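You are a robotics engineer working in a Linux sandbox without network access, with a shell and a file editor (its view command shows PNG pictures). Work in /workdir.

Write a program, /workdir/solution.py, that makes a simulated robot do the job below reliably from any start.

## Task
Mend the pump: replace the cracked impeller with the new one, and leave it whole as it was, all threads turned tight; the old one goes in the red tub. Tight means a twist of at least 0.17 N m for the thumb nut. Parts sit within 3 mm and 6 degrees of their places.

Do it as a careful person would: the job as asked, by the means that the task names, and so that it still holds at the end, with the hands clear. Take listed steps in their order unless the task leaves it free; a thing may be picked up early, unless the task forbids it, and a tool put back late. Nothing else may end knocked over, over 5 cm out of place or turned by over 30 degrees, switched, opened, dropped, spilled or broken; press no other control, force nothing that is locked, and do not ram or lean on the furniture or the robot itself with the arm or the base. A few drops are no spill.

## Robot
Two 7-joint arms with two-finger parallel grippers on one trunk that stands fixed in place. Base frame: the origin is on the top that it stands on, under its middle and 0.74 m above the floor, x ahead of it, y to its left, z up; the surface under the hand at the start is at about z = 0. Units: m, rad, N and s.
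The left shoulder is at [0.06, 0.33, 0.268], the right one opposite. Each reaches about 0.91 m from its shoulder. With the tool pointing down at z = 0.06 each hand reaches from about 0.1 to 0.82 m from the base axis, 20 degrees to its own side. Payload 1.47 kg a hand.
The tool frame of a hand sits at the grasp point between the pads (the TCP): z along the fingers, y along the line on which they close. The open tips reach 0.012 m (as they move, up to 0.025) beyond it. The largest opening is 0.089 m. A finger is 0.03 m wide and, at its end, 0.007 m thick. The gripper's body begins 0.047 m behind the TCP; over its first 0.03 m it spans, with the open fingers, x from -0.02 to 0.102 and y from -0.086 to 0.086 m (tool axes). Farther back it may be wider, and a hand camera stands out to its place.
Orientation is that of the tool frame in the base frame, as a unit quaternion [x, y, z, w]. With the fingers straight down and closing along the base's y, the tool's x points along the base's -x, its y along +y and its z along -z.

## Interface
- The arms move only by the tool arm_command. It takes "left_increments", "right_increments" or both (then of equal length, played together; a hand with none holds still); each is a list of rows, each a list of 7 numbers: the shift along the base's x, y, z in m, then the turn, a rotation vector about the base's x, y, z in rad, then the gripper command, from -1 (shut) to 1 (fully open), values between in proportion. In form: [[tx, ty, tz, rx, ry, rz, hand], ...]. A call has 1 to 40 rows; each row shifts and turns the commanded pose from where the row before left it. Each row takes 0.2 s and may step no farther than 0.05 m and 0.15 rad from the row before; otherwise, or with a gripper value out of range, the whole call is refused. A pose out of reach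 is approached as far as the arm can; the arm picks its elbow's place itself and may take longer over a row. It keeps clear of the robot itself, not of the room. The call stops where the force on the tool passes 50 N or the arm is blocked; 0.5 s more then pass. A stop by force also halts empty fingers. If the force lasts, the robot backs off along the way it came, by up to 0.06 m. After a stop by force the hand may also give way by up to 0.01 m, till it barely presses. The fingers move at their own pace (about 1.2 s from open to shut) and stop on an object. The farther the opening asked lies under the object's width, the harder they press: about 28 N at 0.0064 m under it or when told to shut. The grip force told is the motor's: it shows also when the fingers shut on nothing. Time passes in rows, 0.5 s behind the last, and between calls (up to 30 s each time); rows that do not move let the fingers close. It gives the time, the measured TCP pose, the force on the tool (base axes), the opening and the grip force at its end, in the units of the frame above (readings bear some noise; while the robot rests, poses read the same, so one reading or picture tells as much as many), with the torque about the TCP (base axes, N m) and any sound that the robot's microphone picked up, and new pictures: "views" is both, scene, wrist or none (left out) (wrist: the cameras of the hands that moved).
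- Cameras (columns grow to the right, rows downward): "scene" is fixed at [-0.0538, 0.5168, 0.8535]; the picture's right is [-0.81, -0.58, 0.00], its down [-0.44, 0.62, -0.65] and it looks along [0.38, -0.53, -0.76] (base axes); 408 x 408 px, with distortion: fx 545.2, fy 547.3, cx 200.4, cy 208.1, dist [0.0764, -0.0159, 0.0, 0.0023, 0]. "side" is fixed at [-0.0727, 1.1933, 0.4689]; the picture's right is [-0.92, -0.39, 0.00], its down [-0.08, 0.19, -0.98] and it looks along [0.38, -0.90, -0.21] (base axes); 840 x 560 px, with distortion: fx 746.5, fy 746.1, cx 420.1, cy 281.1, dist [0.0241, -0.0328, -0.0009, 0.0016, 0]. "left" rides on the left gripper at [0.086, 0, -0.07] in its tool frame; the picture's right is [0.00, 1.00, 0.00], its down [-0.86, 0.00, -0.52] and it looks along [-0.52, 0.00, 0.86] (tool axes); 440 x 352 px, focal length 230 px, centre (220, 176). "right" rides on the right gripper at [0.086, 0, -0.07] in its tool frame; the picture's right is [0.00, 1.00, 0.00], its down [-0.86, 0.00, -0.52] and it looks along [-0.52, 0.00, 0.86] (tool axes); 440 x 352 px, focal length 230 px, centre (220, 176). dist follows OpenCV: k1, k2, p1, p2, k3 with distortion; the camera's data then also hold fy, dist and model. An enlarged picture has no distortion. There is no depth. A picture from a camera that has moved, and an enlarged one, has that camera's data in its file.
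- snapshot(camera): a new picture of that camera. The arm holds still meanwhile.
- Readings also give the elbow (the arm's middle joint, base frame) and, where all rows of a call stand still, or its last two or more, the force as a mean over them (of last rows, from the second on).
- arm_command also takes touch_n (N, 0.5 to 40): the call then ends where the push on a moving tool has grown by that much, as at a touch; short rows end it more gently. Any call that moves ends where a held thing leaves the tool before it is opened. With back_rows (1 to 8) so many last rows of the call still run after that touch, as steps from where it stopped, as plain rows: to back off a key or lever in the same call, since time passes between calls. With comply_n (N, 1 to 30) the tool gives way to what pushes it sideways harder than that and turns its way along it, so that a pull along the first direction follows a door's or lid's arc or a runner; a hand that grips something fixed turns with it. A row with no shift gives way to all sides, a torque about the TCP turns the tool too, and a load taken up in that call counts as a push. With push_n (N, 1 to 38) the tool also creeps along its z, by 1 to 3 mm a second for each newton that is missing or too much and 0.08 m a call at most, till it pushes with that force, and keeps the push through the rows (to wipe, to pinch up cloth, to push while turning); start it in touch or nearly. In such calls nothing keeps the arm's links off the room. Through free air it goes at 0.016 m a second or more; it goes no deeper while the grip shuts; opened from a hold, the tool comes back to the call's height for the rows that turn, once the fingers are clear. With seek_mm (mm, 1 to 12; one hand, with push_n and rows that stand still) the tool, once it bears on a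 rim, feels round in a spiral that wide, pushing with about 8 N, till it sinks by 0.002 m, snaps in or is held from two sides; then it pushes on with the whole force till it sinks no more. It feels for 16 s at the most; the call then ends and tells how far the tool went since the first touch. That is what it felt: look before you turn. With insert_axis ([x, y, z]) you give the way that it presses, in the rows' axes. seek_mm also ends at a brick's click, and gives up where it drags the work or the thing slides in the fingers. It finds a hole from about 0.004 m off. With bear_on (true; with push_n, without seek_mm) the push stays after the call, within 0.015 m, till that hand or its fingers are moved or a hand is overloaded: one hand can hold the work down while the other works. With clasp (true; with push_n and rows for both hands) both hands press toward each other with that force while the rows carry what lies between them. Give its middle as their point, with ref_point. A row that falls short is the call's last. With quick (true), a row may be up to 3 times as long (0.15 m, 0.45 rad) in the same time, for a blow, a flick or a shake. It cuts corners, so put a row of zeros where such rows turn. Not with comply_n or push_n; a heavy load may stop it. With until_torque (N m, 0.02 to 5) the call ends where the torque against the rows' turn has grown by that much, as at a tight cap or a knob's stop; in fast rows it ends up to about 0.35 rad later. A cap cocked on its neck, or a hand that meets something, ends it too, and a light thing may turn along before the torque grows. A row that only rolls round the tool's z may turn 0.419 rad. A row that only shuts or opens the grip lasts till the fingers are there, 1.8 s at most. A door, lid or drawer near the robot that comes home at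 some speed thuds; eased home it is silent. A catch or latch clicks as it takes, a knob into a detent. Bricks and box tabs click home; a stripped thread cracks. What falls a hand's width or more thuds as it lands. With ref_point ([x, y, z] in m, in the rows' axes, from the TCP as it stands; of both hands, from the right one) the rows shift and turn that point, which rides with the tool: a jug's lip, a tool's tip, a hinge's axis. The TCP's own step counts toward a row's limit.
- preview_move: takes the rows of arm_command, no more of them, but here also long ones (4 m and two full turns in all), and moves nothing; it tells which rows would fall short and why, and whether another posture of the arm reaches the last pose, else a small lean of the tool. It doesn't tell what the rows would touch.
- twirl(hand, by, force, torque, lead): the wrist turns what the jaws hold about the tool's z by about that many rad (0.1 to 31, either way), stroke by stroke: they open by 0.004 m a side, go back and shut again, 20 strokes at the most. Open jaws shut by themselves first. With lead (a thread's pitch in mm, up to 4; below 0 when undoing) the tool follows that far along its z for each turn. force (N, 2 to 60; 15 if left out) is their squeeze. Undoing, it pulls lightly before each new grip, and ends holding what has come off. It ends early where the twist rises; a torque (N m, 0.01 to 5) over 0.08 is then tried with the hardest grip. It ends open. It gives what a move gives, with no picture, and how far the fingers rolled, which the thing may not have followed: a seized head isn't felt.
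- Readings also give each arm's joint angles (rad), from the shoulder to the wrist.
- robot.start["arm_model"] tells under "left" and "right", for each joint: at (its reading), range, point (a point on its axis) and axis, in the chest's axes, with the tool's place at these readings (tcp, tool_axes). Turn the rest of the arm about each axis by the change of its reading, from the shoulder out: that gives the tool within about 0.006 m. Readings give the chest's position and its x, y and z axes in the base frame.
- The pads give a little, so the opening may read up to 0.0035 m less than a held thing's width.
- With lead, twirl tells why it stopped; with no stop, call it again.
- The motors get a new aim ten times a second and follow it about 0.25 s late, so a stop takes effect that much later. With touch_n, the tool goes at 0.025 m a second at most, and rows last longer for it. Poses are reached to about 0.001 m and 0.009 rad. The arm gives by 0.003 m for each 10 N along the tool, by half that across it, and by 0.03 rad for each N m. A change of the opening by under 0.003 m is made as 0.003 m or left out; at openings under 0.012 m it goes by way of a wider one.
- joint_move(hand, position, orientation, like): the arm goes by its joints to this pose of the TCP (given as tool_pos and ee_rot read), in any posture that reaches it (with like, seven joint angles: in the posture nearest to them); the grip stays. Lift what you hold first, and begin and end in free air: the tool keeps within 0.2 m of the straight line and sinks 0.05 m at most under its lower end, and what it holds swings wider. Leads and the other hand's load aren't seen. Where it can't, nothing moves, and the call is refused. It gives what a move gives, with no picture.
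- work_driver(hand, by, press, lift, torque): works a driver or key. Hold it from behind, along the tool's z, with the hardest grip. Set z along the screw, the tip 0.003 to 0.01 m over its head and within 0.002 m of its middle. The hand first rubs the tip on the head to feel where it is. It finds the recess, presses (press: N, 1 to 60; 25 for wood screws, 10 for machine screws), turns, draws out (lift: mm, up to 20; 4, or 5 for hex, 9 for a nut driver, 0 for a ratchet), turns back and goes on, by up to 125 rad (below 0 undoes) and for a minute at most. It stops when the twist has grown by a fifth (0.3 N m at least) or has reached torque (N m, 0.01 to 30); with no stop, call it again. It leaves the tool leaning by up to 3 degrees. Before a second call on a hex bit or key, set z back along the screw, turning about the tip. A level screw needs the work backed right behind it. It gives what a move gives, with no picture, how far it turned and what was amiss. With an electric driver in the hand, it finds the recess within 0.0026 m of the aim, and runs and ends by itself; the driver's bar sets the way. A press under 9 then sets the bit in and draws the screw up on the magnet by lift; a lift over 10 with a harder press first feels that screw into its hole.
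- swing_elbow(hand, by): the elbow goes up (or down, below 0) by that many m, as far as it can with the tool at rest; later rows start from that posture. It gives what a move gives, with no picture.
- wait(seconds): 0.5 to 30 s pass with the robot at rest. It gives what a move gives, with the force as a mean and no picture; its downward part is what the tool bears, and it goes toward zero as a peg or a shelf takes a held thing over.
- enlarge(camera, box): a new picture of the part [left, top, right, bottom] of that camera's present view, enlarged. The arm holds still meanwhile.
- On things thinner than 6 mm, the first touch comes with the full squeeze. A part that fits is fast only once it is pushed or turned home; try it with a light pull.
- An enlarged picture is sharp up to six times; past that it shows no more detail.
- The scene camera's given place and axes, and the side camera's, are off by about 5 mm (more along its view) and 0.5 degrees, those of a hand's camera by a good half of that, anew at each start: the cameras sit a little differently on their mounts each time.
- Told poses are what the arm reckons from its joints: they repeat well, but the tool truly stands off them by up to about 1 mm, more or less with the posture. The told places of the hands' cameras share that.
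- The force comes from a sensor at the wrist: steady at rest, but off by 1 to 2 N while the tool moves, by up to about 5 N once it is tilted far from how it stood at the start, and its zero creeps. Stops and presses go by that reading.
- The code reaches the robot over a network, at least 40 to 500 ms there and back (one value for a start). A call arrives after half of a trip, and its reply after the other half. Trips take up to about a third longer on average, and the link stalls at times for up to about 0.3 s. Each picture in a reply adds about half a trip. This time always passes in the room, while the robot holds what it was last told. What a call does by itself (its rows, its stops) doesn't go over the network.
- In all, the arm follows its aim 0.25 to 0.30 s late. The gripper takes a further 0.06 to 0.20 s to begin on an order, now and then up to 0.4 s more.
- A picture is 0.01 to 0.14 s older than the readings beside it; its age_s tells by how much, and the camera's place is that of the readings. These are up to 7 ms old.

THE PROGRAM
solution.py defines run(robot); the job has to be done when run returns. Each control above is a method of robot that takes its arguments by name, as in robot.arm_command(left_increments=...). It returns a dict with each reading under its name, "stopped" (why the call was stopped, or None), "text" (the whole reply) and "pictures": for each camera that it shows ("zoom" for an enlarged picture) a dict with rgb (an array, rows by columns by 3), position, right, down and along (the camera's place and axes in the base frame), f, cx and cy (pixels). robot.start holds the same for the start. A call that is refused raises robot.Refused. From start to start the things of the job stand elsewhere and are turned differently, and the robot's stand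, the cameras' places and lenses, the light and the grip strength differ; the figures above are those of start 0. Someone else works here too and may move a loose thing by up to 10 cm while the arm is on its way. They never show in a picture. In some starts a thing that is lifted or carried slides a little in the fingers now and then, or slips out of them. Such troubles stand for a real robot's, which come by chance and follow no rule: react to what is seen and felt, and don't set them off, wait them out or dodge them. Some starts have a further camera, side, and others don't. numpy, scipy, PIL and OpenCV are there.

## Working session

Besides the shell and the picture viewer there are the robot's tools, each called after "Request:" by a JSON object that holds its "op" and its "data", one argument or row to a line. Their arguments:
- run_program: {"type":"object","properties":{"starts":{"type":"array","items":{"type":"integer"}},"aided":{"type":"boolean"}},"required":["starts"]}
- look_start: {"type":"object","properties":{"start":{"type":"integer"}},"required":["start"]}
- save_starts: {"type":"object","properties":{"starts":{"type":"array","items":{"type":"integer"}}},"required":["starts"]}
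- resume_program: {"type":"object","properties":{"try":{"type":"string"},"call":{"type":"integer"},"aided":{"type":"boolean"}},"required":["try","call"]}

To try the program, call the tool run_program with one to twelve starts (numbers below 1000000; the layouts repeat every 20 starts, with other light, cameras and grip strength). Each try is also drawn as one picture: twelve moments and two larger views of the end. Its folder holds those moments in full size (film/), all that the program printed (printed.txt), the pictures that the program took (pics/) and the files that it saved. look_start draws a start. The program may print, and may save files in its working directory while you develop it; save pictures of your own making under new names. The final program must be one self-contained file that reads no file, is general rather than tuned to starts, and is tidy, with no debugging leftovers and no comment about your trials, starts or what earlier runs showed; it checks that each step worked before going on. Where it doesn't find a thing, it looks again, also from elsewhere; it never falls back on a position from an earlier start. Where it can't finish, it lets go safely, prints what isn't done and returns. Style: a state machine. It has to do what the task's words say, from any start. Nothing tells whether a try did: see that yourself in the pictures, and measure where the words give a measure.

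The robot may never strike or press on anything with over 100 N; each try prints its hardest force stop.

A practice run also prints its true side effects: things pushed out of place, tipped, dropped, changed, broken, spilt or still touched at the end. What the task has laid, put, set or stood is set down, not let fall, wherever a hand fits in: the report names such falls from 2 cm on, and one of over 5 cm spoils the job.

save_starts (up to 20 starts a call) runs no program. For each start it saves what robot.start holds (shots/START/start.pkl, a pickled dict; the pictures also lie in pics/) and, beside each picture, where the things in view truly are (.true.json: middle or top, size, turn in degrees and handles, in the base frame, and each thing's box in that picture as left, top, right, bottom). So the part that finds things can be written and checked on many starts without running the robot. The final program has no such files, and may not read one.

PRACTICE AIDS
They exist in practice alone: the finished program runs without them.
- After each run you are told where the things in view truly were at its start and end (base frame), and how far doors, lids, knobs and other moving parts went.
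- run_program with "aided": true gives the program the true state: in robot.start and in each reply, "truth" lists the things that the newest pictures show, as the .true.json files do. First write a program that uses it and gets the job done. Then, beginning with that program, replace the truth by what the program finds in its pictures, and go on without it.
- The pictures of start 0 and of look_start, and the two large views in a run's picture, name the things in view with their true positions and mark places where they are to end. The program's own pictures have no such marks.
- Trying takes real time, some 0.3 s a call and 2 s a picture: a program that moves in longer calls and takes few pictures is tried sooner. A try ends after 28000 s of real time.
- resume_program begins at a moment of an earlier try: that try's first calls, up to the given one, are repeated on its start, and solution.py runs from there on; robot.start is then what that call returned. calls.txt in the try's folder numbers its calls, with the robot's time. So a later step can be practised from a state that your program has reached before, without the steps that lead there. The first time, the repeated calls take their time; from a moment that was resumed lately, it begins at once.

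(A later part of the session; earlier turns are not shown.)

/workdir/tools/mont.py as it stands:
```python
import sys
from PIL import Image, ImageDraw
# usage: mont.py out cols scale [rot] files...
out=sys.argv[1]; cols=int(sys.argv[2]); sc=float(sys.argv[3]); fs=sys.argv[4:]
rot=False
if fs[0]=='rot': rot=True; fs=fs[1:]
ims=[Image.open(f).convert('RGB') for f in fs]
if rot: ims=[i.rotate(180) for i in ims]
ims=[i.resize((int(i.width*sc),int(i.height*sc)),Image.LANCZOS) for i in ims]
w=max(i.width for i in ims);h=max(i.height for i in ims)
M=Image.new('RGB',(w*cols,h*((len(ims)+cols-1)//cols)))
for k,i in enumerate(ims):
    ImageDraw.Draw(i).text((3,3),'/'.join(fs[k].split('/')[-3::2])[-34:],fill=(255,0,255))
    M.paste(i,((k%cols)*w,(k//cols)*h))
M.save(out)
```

View /tmp/a.png

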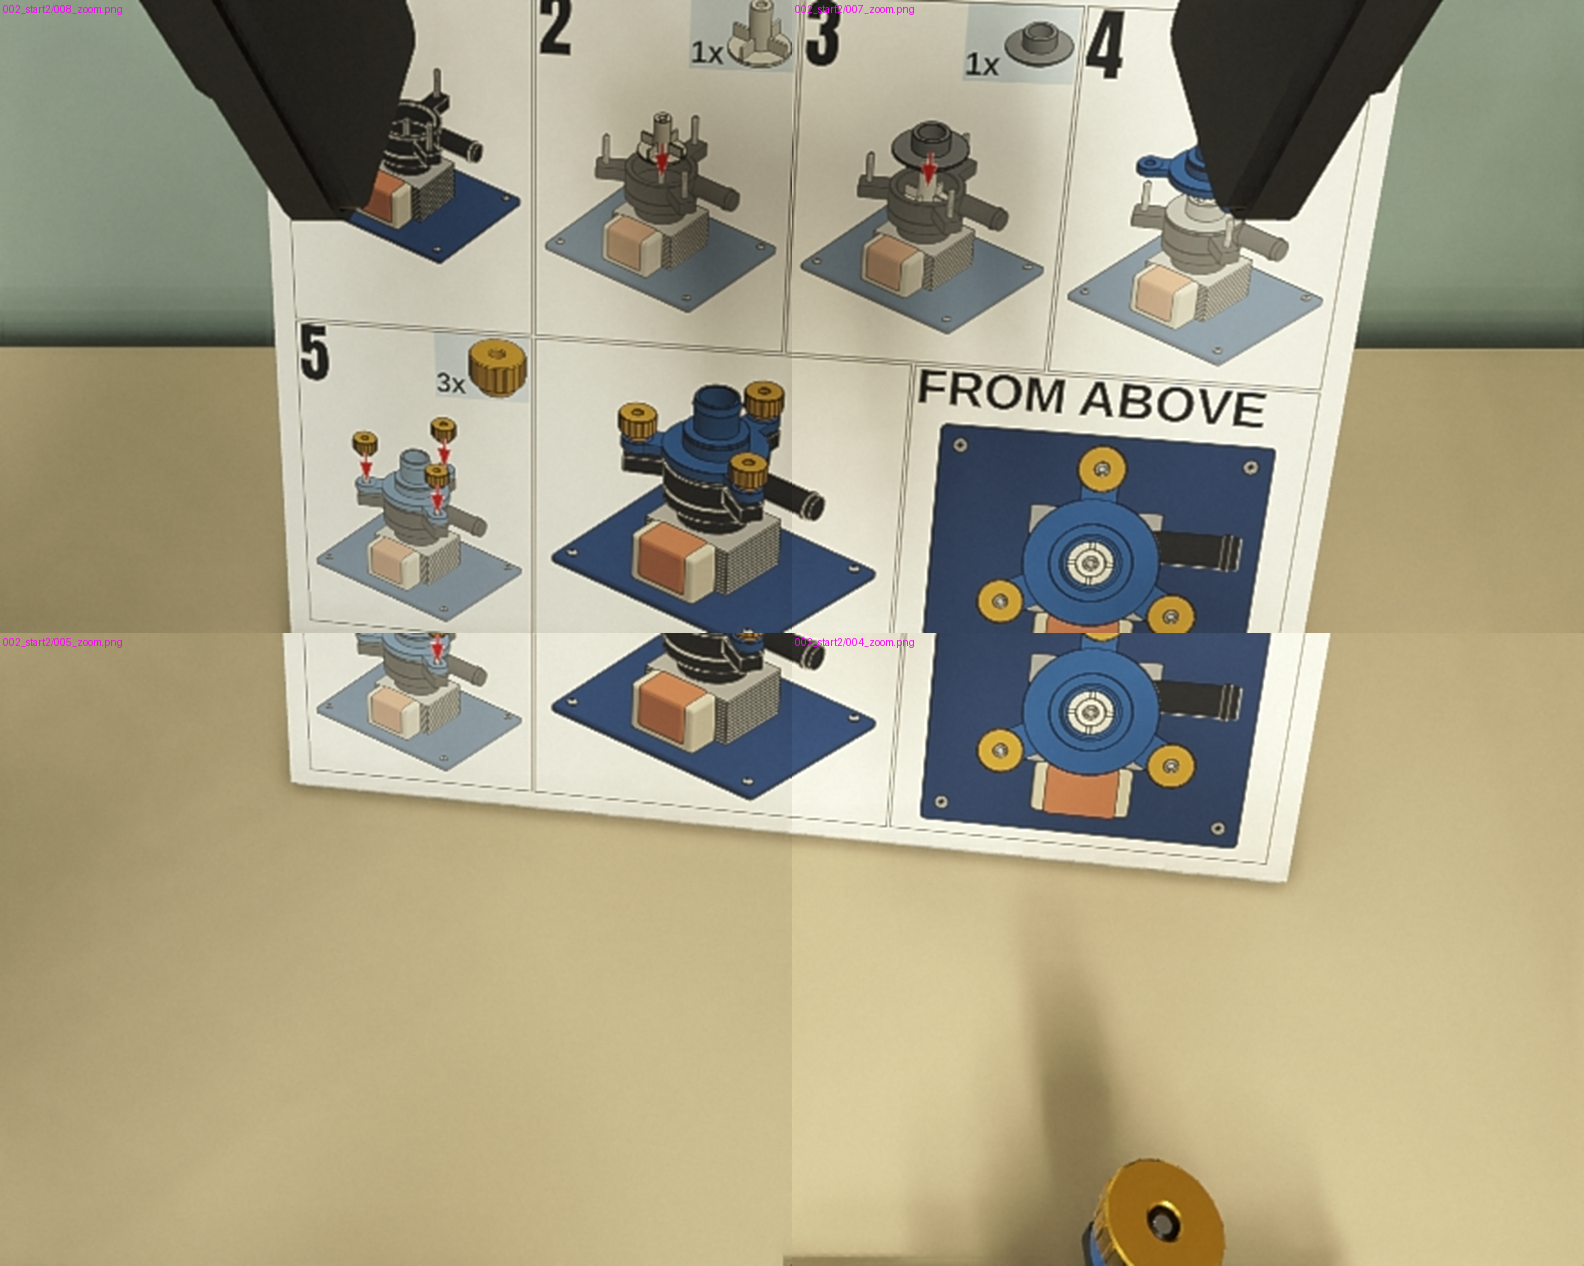

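View /tmp/b.png

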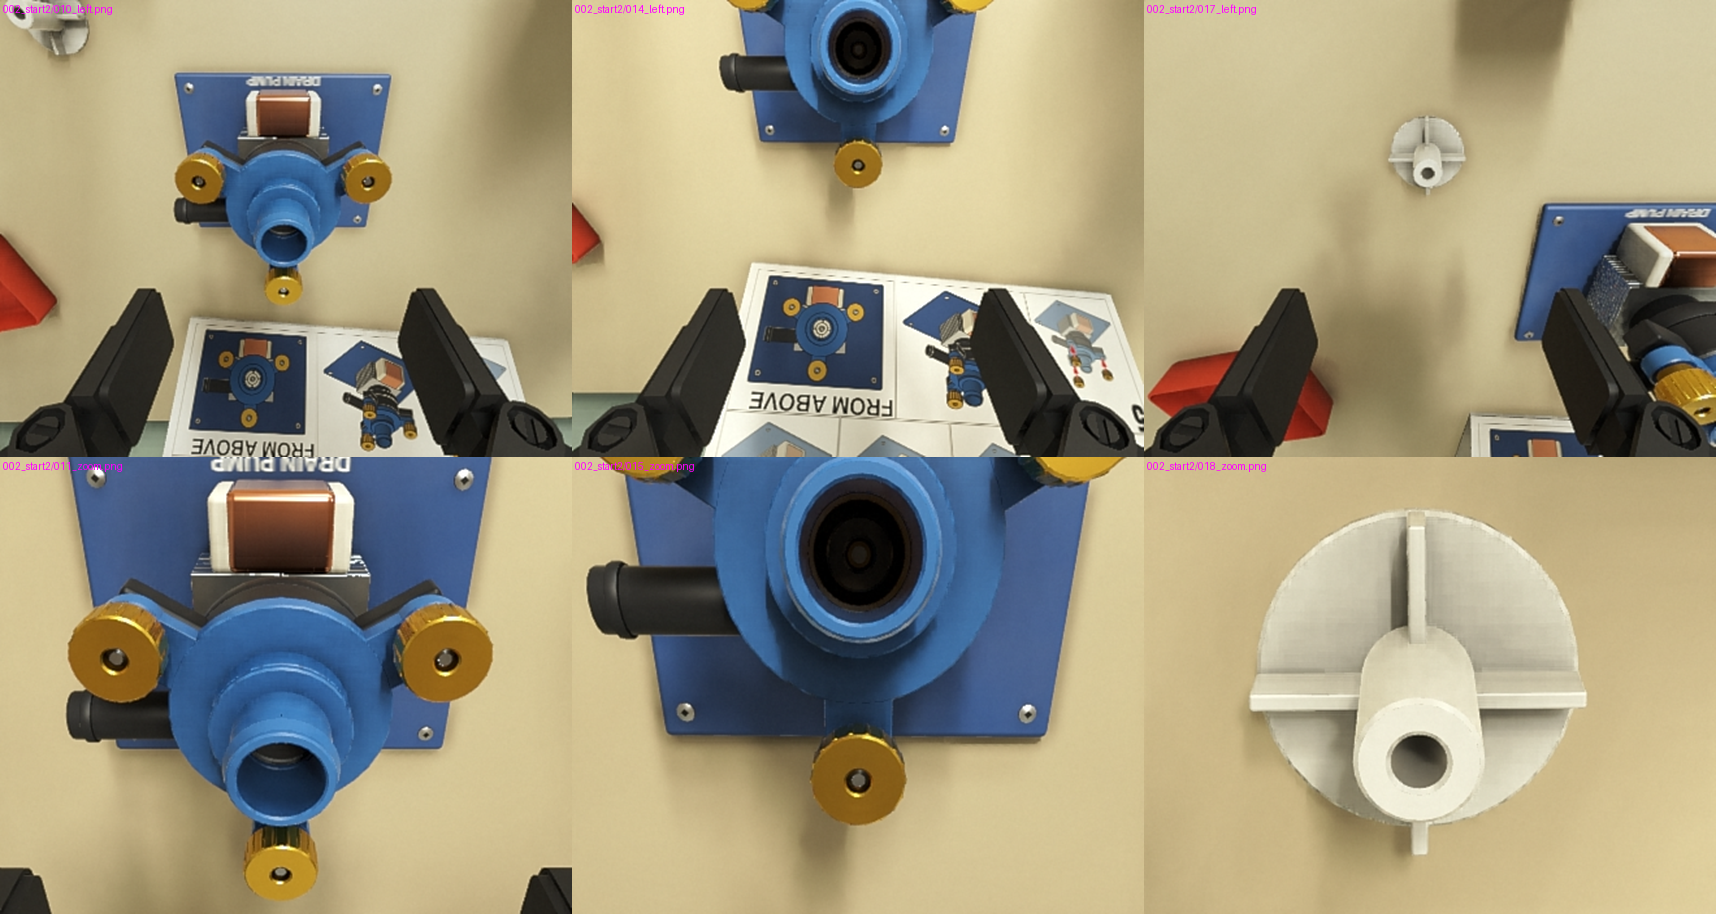

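```bash
cd /workdir; cat > dev.py <<'E'
import numpy as np, time
from scipy.spatial.transform import Rotation as R
D=R.from_quat([0,1,0,0])
def down(yaw=0.0): return R.from_rotvec([0,0,yaw])*D
def G(w): return float(np.clip(2*w/0.089-1,-1,1))
SKIP=('chest','elbow','joint angles')
class H:
    def __init__(s,robot,hand,g=1):
        s.rb=robot; s.h=hand; s.r=robot.start; s.g=g; s.verbose=True
    @property
    def p(s): return np.array(s.r[s.h+'_tool_pos'])
    @property
    def q(s): return R.from_quat(s.r[s.h+'_ee_rot'])
    def show(s,tag):
        r=s.r; o='right' if s.h=='left' else 'left'
        known=('clock',s.h+'_',o+'_','chest',s.h+' joints allow',o+' joints allow')
        extra=[l for l in r['text'].split('\n') if not l.startswith(known)]
        e=(s.q*D.inv()).as_rotvec()
        print(f"[{tag}] t={r['clock']} p={r[s.h+'_tool_pos']} rot={np.round(e,3).tolist()} F={r[s.h+'_force']} T={r[s.h+'_wrist_torque']} o={r[s.h+'_opening']} gf={r[s.h+'_gripper_force']} j7={r[s.h+'_joint angles'][6]} st={r['stopped']}",' | '.join(extra))
    def rows(s,rows,tag='rows',**kw):
        s.r=s.rb.arm_command(**{s.h+'_increments':[[float(x) for x in r] for r in rows]},**kw)
        if s.verbose: s.show(tag)
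        return s.r
    def by(s,d,w=(0,0,0),g=None,step=0.04,tag='by',**kw):
        if g is not None: s.g=g
        d=np.array(d,float); w=np.array(w,float)
        n=int(max(np.linalg.norm(d)/step,np.linalg.norm(w)/0.14))+1
        return s.rows([[*(d/n),*(w/n),s.g]]*n,tag=tag,**kw)
    def go(s,pos,rot=D,g=None,tag='go',**kw):
        return s.by(np.array(pos)-s.p,(rot*s.q.inv()).as_rotvec(),g,tag=tag,**kw)
    def grip(s,g,n=1):
        s.g=g; return s.rows([[0,0,0,0,0,0,g]]*n,tag='grip')
    def call(s,name,**kw):
        t=time.time(); s.r=getattr(s.rb,name)(**kw); s.show(name+' %.0fs'%(time.time()-t)); return s.r
    def snap(s,cam=None): return s.rb.snapshot(camera=cam or s.h)
    def zoom(s,pt,half,cam=None):
        cam=cam or s.h
        if cam==s.h:
            M=s.q.as_matrix(); c=s.p+M@[0.086,0,-0.07]; ri=M@[0,1,0]; dn=M@[-0.856,0,-0.517]; al=M@[-0.517,0,0.856]; f,cx,cy=230,220,176; W,Hh=440,352
        else:
            pc=s.rb.start0['pictures'][cam] if hasattr(s.rb,'start0') else s.rb.snapshot(camera=cam)['pictures'][cam]
            c,ri,dn,al,f,cx,cy=[pc[k] for k in('position','right','down','along','f','cx','cy')]; Hh,W=pc['rgb'].shape[:2]
        v=np.array(pt)-c; z=v@al; u=cx+f*(v@ri)/z; w=cy+f*(v@dn)/z; hh=f*half/z
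        box=[int(max(0,u-hh*1.25)),int(max(0,w-hh)),int(min(W,u+hh*1.25)),int(min(Hh,w+hh))]
        return s.rb.enlarge(camera=cam,box=box)
def truth(r,*names):
    for t in r.get('truth',[]):
        if 'centre' in t and (not names or any(n in t['name'] for n in names)): print('   ',t['name'],t['centre'],t['yaw'],t['tilt'],t['foot_top_z'])
E
cat > solution.py <<'E'
import sys; sys.path.insert(0,'/workdir')
from dev import *
def run(robot):
    L=H(robot,'left'); Rr=H(robot,'right')
    Rr.go([0.3,-0.35,0.35]); L.r=Rr.r
    L.go([0.3,0.3,0.2])
    L.go([0.3,0.3,0.05])
    for i in range(3): L.go([0.3,0.3,0.05])
    for d in ([0.0003,0,0],[0.0003,0,0],[0.0003,0,0],[-0.0003,0,0],[-0.0003,0,0],[-0.0003,0,0],[0,0,0],[0,0,0]): L.by(d)
    for w in (0.089,0.06,0.04,0.025,0.015,0.0):
        L.grip(G(w))
        L.by([0,0,-0.045],step=0.002,touch_n=3,tag='touch')
        L.go([0.3,0.3,0.05])
    L.go([0.3,0.3,0.2],g=G(0.04))
    L.go([0.326,0.1,0.2])
    L.go([0.326,0.1,0.131])
    L.go([0.326,0.1,0.131])
    L.snap(); L.zoom([0.326,0.1,0.11],0.03); L.zoom([0.326,0.1,0.13],0.08,'side')
    L.call('twirl',hand='left',by=-6.28,lead=-1.0,force=30)
    truth(L.snap(),'nut')
    L.call('twirl',hand='left',by=-31,lead=-1.0,force=15)
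    truth(L.snap(),'nut')
    L.zoom([0.326,0.1,0.11],0.03)
E
```

```text
(no output)
```

Request:
{"op": "run_program", "data": {
  "starts": [2],
  "aided": true
}}

```text
start 2: the program crashed; ended at 64 s after 38 calls; force stops 0; side effects: none; picture: runs/003_start2/film.png
truly, at the start (base frame, m): new impeller middle [0.17, -0.065, 0.018], turned 0.0 degrees; inlet plate middle [0.274, 0.1, 0.097], turned -90.0 degrees; pump cover middle [0.287, 0.1, 0.116], turned -90.0 degrees; thumb nut middle [0.326, 0.1, 0.11], turned -90.0 degrees; thumb nut middle [0.248, 0.145, 0.11], turned -90.0 degrees; thumb nut middle [0.248, 0.055, 0.11], turned -90.0 degrees; cracked impeller middle [0.274, 0.1, 0.088], turned -90.0 degrees; red tub top [0.415, -0.242, 0.004], turned -77.0 degrees; red tub middle [0.415, -0.242, 0.018], turned -77.0 degrees; leaflet middle [0.595, 0.183, 0.133], turned -96.0 degrees
truly, at the end (base frame, m): new impeller middle [0.17, -0.065, 0.018], turned 0.0 degrees; inlet plate middle [0.274, 0.1, 0.097], turned -90.0 degrees; pump cover middle [0.287, 0.1, 0.116], turned -90.0 degrees; thumb nut middle [0.326, 0.1, 0.11], turned -90.0 degrees; thumb nut middle [0.248, 0.145, 0.11], turned -90.0 degrees; thumb nut middle [0.248, 0.055, 0.11], turned -90.0 degrees; cracked impeller middle [0.274, 0.1, 0.088], turned -90.0 degrees; red tub top [0.415, -0.242, 0.004], turned -77.0 degrees; leaflet middle [0.595, 0.183, 0.133], turned -96.0 degrees; red tub middle [0.415, -0.242, 0.018], turned -77.0 degrees
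04, -0.002, -0.002] F=[0.4, 0.1, 0.8] T=[-0.02, 0.1, 0.0] o=0.0148 gf=0.2 j7=-2.473 st=stopped in row 14 (left hand): the force on the tool changed by as much as was asked; the commanded pose now lies on the row's line, as far along as the tool got stopped in row 14 (left hand): the force on the tool changed by as much as was asked; the commanded pose now lies on the row's line, as far along as the tool got
[go] t=49.5 p=[0.3001, 0.3007, 0.0498] rot=[-0.004, 0.002, -0.002] F=[0.9, 0.1, 0.4] T=[-0.01, 0.12, -0.02] o=0.0148 gf=0.1 j7=-2.492 st=None 
[grip] t=51.0 p=[0.2999, 0.3008, 0.0496] rot=[-0.004, 0.006, -0.002] F=[0.4, 0.1, 0.2] T=[0.0, 0.06, -0.01] o=0.0 gf=22.5 j7=-2.492 st=None 
[touch] t=54.6 p=[0.3, 0.2999, 0.025] rot=[-0.004, 0.004, -0.002] F=[0.9, -0.8, 1.2] T=[0.07, 0.08, 0.0] o=0.0 gf=22.7 j7=-2.491 st=stopped in row 15 (left hand): the force on the tool changed by as much as was asked; the commanded pose now lies on the row's line, as far along as the tool got stopped in row 15 (left hand): the force on the tool changed by as much as was asked; the commanded pose now lies on the row's line, as far along as the tool got
[go] t=55.6 p=[0.3, 0.3005, 0.05] rot=[0.004, -0.004, 0.0] F=[0.6, -0.2, 0.2] T=[0.04, 0.1, -0.01] o=0.0 gf=22.7 j7=-2.482 st=None 
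[go] t=57.3 p=[0.2994, 0.2994, 0.2] rot=[-0.002, 0.0, 0.0] F=[0.9, -0.2, 0.3] T=[0.04, 0.14, 0.0] o=0.04 gf=0.1 j7=-2.532 st=None 
[go] t=60.1 p=[0.3268, 0.1012, 0.2002] rot=[-0.002, 0.002, 0.002] F=[0.7, -0.1, 0.0] T=[0.02, 0.11, 0.0] o=0.04 gf=0.1 j7=-2.262 st=None 
[go] t=62.1 p=[0.3253, 0.0992, 0.1303] rot=[0.0, 0.0, 0.0] F=[0.4, -0.1, 0.1] T=[0.02, 0.07, 0.0] o=0.04 gf=0.1 j7=-2.285 st=None 
[go] t=63.1 p=[0.3262, 0.1, 0.1314] rot=[0.0, -0.002, 0.0] F=[0.7, 0.0, 0.1] T=[0.0, 0.12, 0.0] o=0.04 gf=0.1 j7=-2.286 st=None 
Traceback (most recent call last):
  File "solution.py", line 18, in run
    L.snap(); L.zoom([0.326,0.1,0.11],0.03); L.zoom([0.326,0.1,0.13],0.08,'side')
                                             ~~~~~~^^^^^^^^^^^^^^^^^^^^^^^^^^^^^^
  File "/workdir/dev.py", line 41, in zoom
    pc=s.rb.start0['pictures'][cam] if hasattr(s.rb,'start0') else s.rb.snapshot(camera=cam)['pictures'][cam]
       ~~~~~~~~~~~^^^^^^^^^^^^
TypeError: 'function' object is not subscriptable
```

```bash
cd /workdir; sed -i "s/pc=s.rb.start0\['pictures'\]\[cam\] if hasattr(s.rb,'start0') else /pc=/" dev.py; sed -i "s/st={r\['stopped'\]}\",' | '.join(extra))/st={str(r['stopped'])[:0]}\",' | '.join(extra).replace('the commanded pose now lies on the row\\\\'s line, as far along as the tool got','').replace('the force on the tool changed by as much as was asked','touch'))/" dev.py; grep -n "st=" dev.py; cut -c1-150 runs/003_start2/printed.txt; tail -3 runs/003_start2/calls.txt
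```

```text
19:        print(f"[{tag}] t={r['clock']} p={r[s.h+'_tool_pos']} rot={np.round(e,3).tolist()} F={r[s.h+'_force']} T={r[s.h+'_wrist_torque']} o={r[s.h+'_opening']} gf={r[s.h+'_gripper_force']} j7={r[s.h+'_joint angles'][6]} st={str(r['stopped'])[:0]}",' | '.join(extra).replace('the commanded pose now lies on the row\'s line, as far along as the tool got','').replace('the force on the tool changed by as much as was asked','touch'))
[go] t=2.7 p=[0.3004, -0.3492, 0.351] rot=[0.0, 0.0, 0.002] F=[-0.1, 0.0, -0.1] T=[-0.01, -0.01, 0.0] o=0.0889 gf=0.1 j7=-2.677 st=None 
[go] t=4.9 p=[0.3002, 0.299, 0.2001] rot=[-0.004, -0.002, 0.0] F=[1.0, 0.2, 0.4] T=[-0.02, 0.13, 0.01] o=0.0889 gf=0.0 j7=-2.525 st=None 
[go] t=6.5 p=[0.2994, 0.3016, 0.0504] rot=[0.002, 0.008, 0.002] F=[0.7, 0.0, 0.1] T=[0.03, 0.1, 0.0] o=0.0889 gf=0.1 j7=-2.482 st=None 
[go] t=7.5 p=[0.3004, 0.2991, 0.0499] rot=[0.004, -0.01, -0.002] F=[1.2, 0.0, 0.3] T=[0.02, 0.15, 0.01] o=0.0889 gf=0.0 j7=-2.464 st=None 
[go] t=8.6 p=[0.3, 0.2996, 0.0496] rot=[-0.002, 0.006, 0.0] F=[0.8, 0.2, 0.1] T=[-0.02, 0.12, 0.0] o=0.0889 gf=0.1 j7=-2.48 st=None 
[go] t=9.6 p=[0.3006, 0.3002, 0.0503] rot=[-0.002, 0.006, 0.0] F=[0.7, 0.2, 0.4] T=[0.0, 0.1, 0.0] o=0.0889 gf=0.0 j7=-2.484 st=None 
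[by] t=10.6 p=[0.3007, 0.3004, 0.0502] rot=[0.0, 0.006, 0.0] F=[0.8, 0.0, 0.4] T=[0.01, 0.11, 0.0] o=0.0889 gf=0.1 j7=-2.484 st=None 
[by] t=11.6 p=[0.3007, 0.3004, 0.0502] rot=[0.0, 0.006, 0.0] F=[0.7, 0.1, 0.4] T=[0.01, 0.1, 0.0] o=0.0889 gf=0.0 j7=-2.484 st=None 
[by] t=12.6 p=[0.3007, 0.3004, 0.0502] rot=[0.0, 0.006, 0.0] F=[0.6, 0.2, 0.6] T=[-0.01, 0.1, 0.0] o=0.0889 gf=0.0 j7=-2.484 st=None 
[by] t=13.7 p=[0.3007, 0.3004, 0.0502] rot=[0.0, 0.006, 0.0] F=[0.7, 0.1, 0.6] T=[-0.01, 0.1, 0.0] o=0.0889 gf=0.0 j7=-2.484 st=None 
[by] t=14.7 p=[0.3007, 0.3004, 0.0502] rot=[0.0, 0.006, 0.0] F=[0.8, 0.1, 0.6] T=[0.0, 0.12, 0.0] o=0.0889 gf=0.0 j7=-2.484 st=None 
[by] t=15.7 p=[0.3007, 0.3004, 0.0502] rot=[0.0, 0.006, 0.0] F=[0.8, 0.2, 0.6] T=[-0.02, 0.12, 0.0] o=0.0889 gf=0.1 j7=-2.484 st=None 
[by] t=16.7 p=[0.3007, 0.3004, 0.0502] rot=[0.0, 0.006, 0.0] F=[0.5, 0.0, 0.6] T=[0.01, 0.09, -0.01] o=0.0889 gf=0.0 j7=-2.484 st=None 
[by] t=17.7 p=[0.3007, 0.3004, 0.0502] rot=[0.0, 0.006, 0.0] F=[0.6, 0.1, 0.6] T=[0.0, 0.1, 0.0] o=0.0889 gf=0.1 j7=-2.484 st=None 
[grip] t=18.7 p=[0.3007, 0.3004, 0.0502] rot=[0.0, 0.006, 0.0] F=[0.6, 0.1, 0.6] T=[0.01, 0.09, -0.01] o=0.0889 gf=0.1 j7=-2.484 st=None 
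[touch] t=23.7 p=[0.3005, 0.3005, 0.0129] rot=[-0.002, 0.006, 0.0] F=[0.6, 0.3, 0.8] T=[-0.02, 0.12, 0.0] o=0.0889 gf=0.1 j7=-2.498 st=stopped in row 
[go] t=24.7 p=[0.2993, 0.2998, 0.0499] rot=[0.0, -0.01, 0.0] F=[0.7, -0.1, 0.3] T=[0.05, 0.11, -0.01] o=0.0889 gf=0.0 j7=-2.47 st=None 
[grip] t=26.3 p=[0.2994, 0.2995, 0.05] rot=[0.0, -0.008, 0.0] F=[0.5, -0.3, 0.2] T=[0.07, 0.08, -0.01] o=0.0601 gf=0.0 j7=-2.471 st=None 
[touch] t=30.3 p=[0.2996, 0.3004, 0.0216] rot=[0.0, -0.008, 0.0] F=[1.0, 0.4, 0.8] T=[-0.04, 0.16, 0.0] o=0.0601 gf=0.1 j7=-2.47 st=stopped in row 16 
[go] t=31.4 p=[0.2996, 0.2997, 0.0498] rot=[0.004, -0.002, 0.0] F=[0.7, -0.4, 0.1] T=[0.07, 0.12, -0.01] o=0.0601 gf=0.0 j7=-2.473 st=None 
[grip] t=33.0 p=[0.3001, 0.2995, 0.0498] rot=[0.006, -0.002, 0.0] F=[1.0, -0.3, 0.2] T=[0.06, 0.15, -0.01] o=0.04 gf=0.1 j7=-2.471 st=None 
[touch] t=36.7 p=[0.2999, 0.2991, 0.0249] rot=[0.004, -0.002, 0.0] F=[0.5, -0.3, 0.9] T=[0.0, 0.08, -0.01] o=0.04 gf=0.3 j7=-2.47 st=stopped in row 15
[go] t=37.7 p=[0.2998, 0.3003, 0.0499] rot=[-0.004, 0.002, 0.0] F=[0.8, -0.1, 0.0] T=[0.02, 0.12, 0.0] o=0.04 gf=0.0 j7=-2.487 st=None 
[grip] t=39.1 p=[0.2998, 0.3003, 0.0497] rot=[-0.004, 0.004, 0.0] F=[0.6, 0.1, 0.0] T=[0.0, 0.1, -0.01] o=0.0248 gf=0.0 j7=-2.487 st=None 
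[touch] t=42.7 p=[0.3003, 0.3005, 0.0256] rot=[-0.004, 0.004, 0.0] F=[0.3, -0.1, 0.8] T=[0.04, 0.07, 0.0] o=0.0248 gf=0.1 j7=-2.487 st=stopped in row 
[go] t=43.7 p=[0.2995, 0.3001, 0.0501] rot=[0.004, -0.004, 0.0] F=[0.6, 0.1, 0.1] T=[-0.01, 0.09, 0.0] o=0.0248 gf=0.0 j7=-2.477 st=None 
[grip] t=44.9 p=[0.2997, 0.3, 0.05] rot=[0.004, -0.002, -0.002] F=[0.6, 0.0, 0.1] T=[0.0, 0.09, 0.0] o=0.0148 gf=0.0 j7=-2.477 st=None 
[touch] t=48.5 p=[0.2998, 0.2998, 0.0256] rot=[0.004, -0.002, -0.002] F=[0.4, 0.1, 0.8] T=[-0.02, 0.1, 0.0] o=0.0148 gf=0.2 j7=-2.473 st=stopped in ro
[go] t=49.5 p=[0.3001, 0.3007, 0.0498] rot=[-0.004, 0.002, -0.002] F=[0.9, 0.1, 0.4] T=[-0.01, 0.12, -0.02] o=0.0148 gf=0.1 j7=-2.492 st=None 
[grip] t=51.0 p=[0.2999, 0.3008, 0.0496] rot=[-0.004, 0.006, -0.002] F=[0.4, 0.1, 0.2] T=[0.0, 0.06, -0.01] o=0.0 gf=22.5 j7=-2.492 st=None 
[touch] t=54.6 p=[0.3, 0.2999, 0.025] rot=[-0.004, 0.004, -0.002] F=[0.9, -0.8, 1.2] T=[0.07, 0.08, 0.0] o=0.0 gf=22.7 j7=-2.491 st=stopped in row 15 
[go] t=55.6 p=[0.3, 0.3005, 0.05] rot=[0.004, -0.004, 0.0] F=[0.6, -0.2, 0.2] T=[0.04, 0.1, -0.01] o=0.0 gf=22.7 j7=-2.482 st=None 
[go] t=57.3 p=[0.2994, 0.2994, 0.2] rot=[-0.002, 0.0, 0.0] F=[0.9, -0.2, 0.3] T=[0.04, 0.14, 0.0] o=0.04 gf=0.1 j7=-2.532 st=None 
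[go] t=60.1 p=[0.3268, 0.1012, 0.2002] rot=[-0.002, 0.002, 0.002] F=[0.7, -0.1, 0.0] T=[0.02, 0.11, 0.0] o=0.04 gf=0.1 j7=-2.262 st=None 
[go] t=62.1 p=[0.3253, 0.0992, 0.1303] rot=[0.0, 0.0, 0.0] F=[0.4, -0.1, 0.1] T=[0.02, 0.07, 0.0] o=0.04 gf=0.1 j7=-2.285 st=None 
[go] t=63.1 p=[0.3262, 0.1, 0.1314] rot=[0.0, -0.002, 0.0] F=[0.7, 0.0, 0.1] T=[0.0, 0.12, 0.0] o=0.04 gf=0.1 j7=-2.286 st=None 
Traceback (most recent call last):
  File "solution.py", line 18, in run
    L.snap(); L.zoom([0.326,0.1,0.11],0.03); L.zoom([0.326,0.1,0.13],0.08,'side')
                                             ~~~~~~^^^^^^^^^^^^^^^^^^^^^^^^^^^^^^
  File "/workdir/dev.py", line 41, in zoom
    pc=s.rb.start0['pictures'][cam] if hasattr(s.rb,'start0') else s.rb.snapshot(camera=cam)['pictures'][cam]
       ~~~~~~~~~~~^^^^^^^^^^^^
TypeError: 'function' object is not subscriptable
36 63.1 s arm_command
37 63.4 s snapshot
38 63.8 s enlarge
```

```bash
cd /workdir; python3 - <<'E'
s=open('dev.py').read()
s=s.replace("s.g=g; s.verbose=True","s.g=g; s.verbose=True; s.sync()\n    def sync(s): s.cp=s.p; s.cq=s.q")
s=s.replace("""        if s.verbose: s.show(tag)
""","""        for r in rows: s.cp=s.cp+np.array(r[:3]); s.cq=R.from_rotvec(r[3:6])*s.cq
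        if s.r['stopped'] or 'push_n' in kw or 'comply_n' in kw: s.sync()
        if s.verbose: s.show(tag)
""")
s=s.replace("np.array(pos)-s.p,(rot*s.q.inv())","np.array(pos)-s.cp,(rot*s.cq.inv())")
s=s.replace("s.r=getattr(s.rb,name)(**kw);","s.r=getattr(s.rb,name)(**kw); s.sync();")
open('dev.py','w').write(s)
E
cat > solution.py <<'E'
import sys; sys.path.insert(0,'/workdir')
from dev import *
def run(robot):
    L=H(robot,'left'); Rr=H(robot,'right')
    Rr.go([0.3,-0.35,0.35])
    L.go([0.326,0.1,0.2],g=G(0.04))
    L.go([0.326,0.1,0.16])
    for i in range(8): L.by([0.0004,0,0])
    for i in range(8): L.by([-0.0004,0,0])
    L.go([0.326,0.1,0.131])
    L.snap(); L.zoom([0.326,0.1,0.11],0.03); L.zoom([0.326,0.1,0.13],0.08,'side')
    r=L.call('twirl',hand='left',by=-6.28,lead=-1.0,force=30)
    print(r.keys())
    truth(L.snap(),'nut')
    L.call('twirl',hand='left',by=-31,lead=-1.0,force=15)
    truth(L.snap(),'nut')
    L.zoom([0.326,0.1,0.11],0.03)
E
```

```text
(no output)
```

Request:
{"op": "run_program", "data": {
  "starts": [2],
  "aided": true
}}

```text
start 2: the program ran to its end; ended at 121 s after 29 calls; force stops 0; side effects: none; picture: runs/004_start2/film.png
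truly, at the start (base frame, m): new impeller middle [0.17, -0.065, 0.018], turned 0.0 degrees; inlet plate middle [0.274, 0.1, 0.097], turned -90.0 degrees; pump cover middle [0.287, 0.1, 0.116], turned -90.0 degrees; thumb nut middle [0.326, 0.1, 0.11], turned -90.0 degrees; thumb nut middle [0.248, 0.145, 0.11], turned -90.0 degrees; thumb nut middle [0.248, 0.055, 0.11], turned -90.0 degrees; cracked impeller middle [0.274, 0.1, 0.088], turned -90.0 degrees; red tub top [0.415, -0.242, 0.004], turned -77.0 degrees; red tub middle [0.415, -0.242, 0.018], turned -77.0 degrees; leaflet middle [0.595, 0.183, 0.133], turned -96.0 degrees
truly, at the end (base frame, m): new impeller middle [0.17, -0.065, 0.018], turned 0.0 degrees; inlet plate middle [0.274, 0.1, 0.097], turned -90.0 degrees; pump cover middle [0.287, 0.1, 0.116], turned -90.0 degrees; thumb nut middle [0.326, 0.1, 0.112], turned 69.0 degrees; thumb nut middle [0.248, 0.145, 0.11], turned -90.0 degrees; thumb nut middle [0.248, 0.055, 0.11], turned -90.0 degrees; cracked impeller middle [0.274, 0.1, 0.088], turned -90.0 degrees; red tub top [0.415, -0.242, 0.004], turned -77.0 degrees; leaflet middle [0.595, 0.183, 0.133], turned -96.0 degrees; red tub middle [0.415, -0.242, 0.018], turned -77.0 degrees
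 0.002, 0.0] F=[1.4, -0.1, 0.5] T=[0.03, 0.2, 0.01] o=0.04 gf=0.1 j7=-2.299 st= 
[by] t=14.1 p=[0.3285, 0.1001, 0.1602] rot=[0.0, 0.002, 0.0] F=[1.3, 0.0, 0.5] T=[0.0, 0.19, 0.01] o=0.04 gf=0.0 j7=-2.299 st= 
[by] t=15.1 p=[0.3285, 0.1001, 0.1602] rot=[0.0, 0.002, 0.0] F=[1.4, 0.1, 0.3] T=[-0.01, 0.21, 0.0] o=0.04 gf=0.1 j7=-2.299 st= 
[by] t=16.1 p=[0.3285, 0.1001, 0.1602] rot=[0.0, 0.002, 0.0] F=[1.3, -0.1, 0.3] T=[0.03, 0.19, 0.0] o=0.04 gf=0.0 j7=-2.299 st= 
[by] t=17.1 p=[0.3285, 0.1001, 0.1602] rot=[0.0, 0.002, 0.0] F=[1.4, 0.0, 0.3] T=[0.01, 0.21, 0.0] o=0.04 gf=0.1 j7=-2.299 st= 
[by] t=18.1 p=[0.327, 0.0996, 0.16] rot=[0.0, 0.002, 0.0] F=[1.2, -0.1, 0.3] T=[0.03, 0.18, 0.0] o=0.04 gf=0.1 j7=-2.293 st= 
[by] t=19.2 p=[0.3271, 0.0996, 0.16] rot=[0.0, 0.002, 0.0] F=[1.2, -0.2, 0.1] T=[0.03, 0.17, -0.01] o=0.04 gf=0.1 j7=-2.295 st= 
[by] t=20.2 p=[0.327, 0.0996, 0.16] rot=[0.0, 0.002, 0.0] F=[1.2, -0.2, 0.1] T=[0.03, 0.18, 0.0] o=0.04 gf=0.0 j7=-2.295 st= 
[by] t=21.2 p=[0.3261, 0.1002, 0.16] rot=[0.0, 0.002, 0.0] F=[0.6, -0.5, 0.2] T=[0.08, 0.1, 0.0] o=0.04 gf=0.1 j7=-2.293 st= 
[by] t=22.2 p=[0.3257, 0.0993, 0.1601] rot=[0.0, 0.002, 0.0] F=[0.7, 0.2, 0.3] T=[-0.02, 0.12, 0.0] o=0.04 gf=0.1 j7=-2.29 st= 
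[go] t=23.4 p=[0.3255, 0.0998, 0.1308] rot=[0.0, 0.002, 0.0] F=[0.9, 0.1, 0.6] T=[0.0, 0.14, 0.0] o=0.04 gf=0.0 j7=-2.306 st= 
[twirl 52s] t=50.5 p=[0.3266, 0.1, 0.1318] rot=[0.009, 0.006, 3.134] F=[0.7, 0.2, 0.1] T=[-0.02, 0.11, 0.0] o=0.0382 gf=0.1 j7=0.665 st= fingers rolled: -6.283 | strokes: 3
dict_keys(['stopped', 'text', 'clock', 'left_tool_pos', 'left_ee_rot', 'left_force', 'left_mean force', 'left_wrist_torque', 'left_opening', 'left_gripper_force', 'left_joint angles', 'left_elbow', 'right_tool_pos', 'right_ee_rot', 'right_force', 'right_mean force', 'right_wrist_torque', 'right_opening', 'right_gripper_force', 'right_joint angles', 'right_elbow', 'chest position', 'chest axes', 'fingers rolled', 'strokes', 'truth', 'pictures'])
    thumb nut [0.326, 0.1, 0.111] -90.0 0 [0.102, 0.12]
    thumb nut [0.248, 0.145, 0.11] -90.0 0 [0.101, 0.119]
    thumb nut [0.248, 0.055, 0.11] -90.0 0 [0.101, 0.119]
[twirl 101s] t=119.9 p=[0.3263, 0.1004, 0.1405] rot=[-0.004, 0.004, -0.39] F=[1.1, 0.0, 0.3] T=[0.0, 0.17, 0.0] o=0.0889 gf=0.2 j7=3.068 st= fingers rolled: -9.076 | strokes: 4
    thumb nut [0.326, 0.1, 0.112] 69.0 0 [0.103, 0.121]
    thumb nut [0.248, 0.145, 0.11] -90.0 0 [0.101, 0.119]
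    thumb nut [0.248, 0.055, 0.11] -90.0 0 [0.101, 0.119]
```

```bash
cd /workdir; cut -c1-150 runs/004_start2/printed.txt | head -12; ls runs/004_start2/pics/*png; P=runs/004_start2/pics; python3 tools/mont.py /tmp/b.png 3 1.2 $(ls $P/*png | grep -v 000_)
```

```text
[go] t=2.8 p=[0.3002, -0.3496, 0.3507] rot=[0.0, 0.0, 0.002] F=[0.0, -0.1, -0.1] T=[0.01, 0.0, 0.0] o=0.0889 gf=0.1 j7=-2.679 st= 
[go] t=4.9 p=[0.3257, 0.0995, 0.2] rot=[0.0, 0.002, -0.002] F=[0.6, 0.2, 0.6] T=[-0.02, 0.08, 0.01] o=0.04 gf=0.1 j7=-2.279 st= 
[go] t=5.9 p=[0.3256, 0.0996, 0.1599] rot=[0.0, 0.004, 0.0] F=[0.7, 0.4, -0.1] T=[-0.04, 0.11, 0.0] o=0.04 gf=0.0 j7=-2.292 st= 
[by] t=7.0 p=[0.3257, 0.0996, 0.1601] rot=[0.0, 0.002, 0.0] F=[0.8, 0.0, 0.3] T=[0.01, 0.11, 0.01] o=0.04 gf=0.0 j7=-2.29 st= 
[by] t=8.0 p=[0.3272, 0.0998, 0.1602] rot=[0.0, 0.002, 0.0] F=[1.1, -0.2, 0.2] T=[0.04, 0.15, 0.0] o=0.04 gf=0.1 j7=-2.295 st= 
[by] t=9.0 p=[0.327, 0.0998, 0.1601] rot=[0.0, 0.002, 0.0] F=[1.2, -0.3, 0.3] T=[0.05, 0.17, 0.0] o=0.04 gf=0.0 j7=-2.295 st= 
[by] t=10.0 p=[0.327, 0.0998, 0.1601] rot=[0.0, 0.002, 0.0] F=[1.2, -0.4, 0.2] T=[0.06, 0.17, 0.01] o=0.04 gf=0.1 j7=-2.295 st= 
[by] t=11.0 p=[0.327, 0.0998, 0.1601] rot=[0.0, 0.002, 0.0] F=[1.2, -0.3, 0.3] T=[0.04, 0.17, 0.01] o=0.04 gf=0.0 j7=-2.295 st= 
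[by] t=12.1 p=[0.3286, 0.1001, 0.1602] rot=[0.0, 0.002, 0.0] F=[1.2, -0.1, 0.3] T=[0.03, 0.18, 0.0] o=0.04 gf=0.1 j7=-2.299 st= 
[by] t=13.1 p=[0.3285, 0.1001, 0.1602] rot=[0.0, 0.002, 0.0] F=[1.4, -0.1, 0.5] T=[0.03, 0.2, 0.01] o=0.04 gf=0.1 j7=-2.299 st= 
[by] t=14.1 p=[0.3285, 0.1001, 0.1602] rot=[0.0, 0.002, 0.0] F=[1.3, 0.0, 0.5] T=[0.0, 0.19, 0.01] o=0.04 gf=0.0 j7=-2.299 st= 
[by] t=15.1 p=[0.3285, 0.1001, 0.1602] rot=[0.0, 0.002, 0.0] F=[1.4, 0.1, 0.3] T=[-0.01, 0.21, 0.0] o=0.04 gf=0.1 j7=-2.299 st= 
runs/004_start2/pics/000_left.png
runs/004_start2/pics/000_right.png
runs/004_start2/pics/000_scene.png
runs/004_start2/pics/000_side.png
runs/004_start2/pics/025_left.png
runs/004_start2/pics/026_zoom.png
runs/004_start2/pics/027_side.png
runs/004_start2/pics/028_zoom.png
runs/004_start2/pics/031_left.png
runs/004_start2/pics/034_left.png
runs/004_start2/pics/035_zoom.png
```

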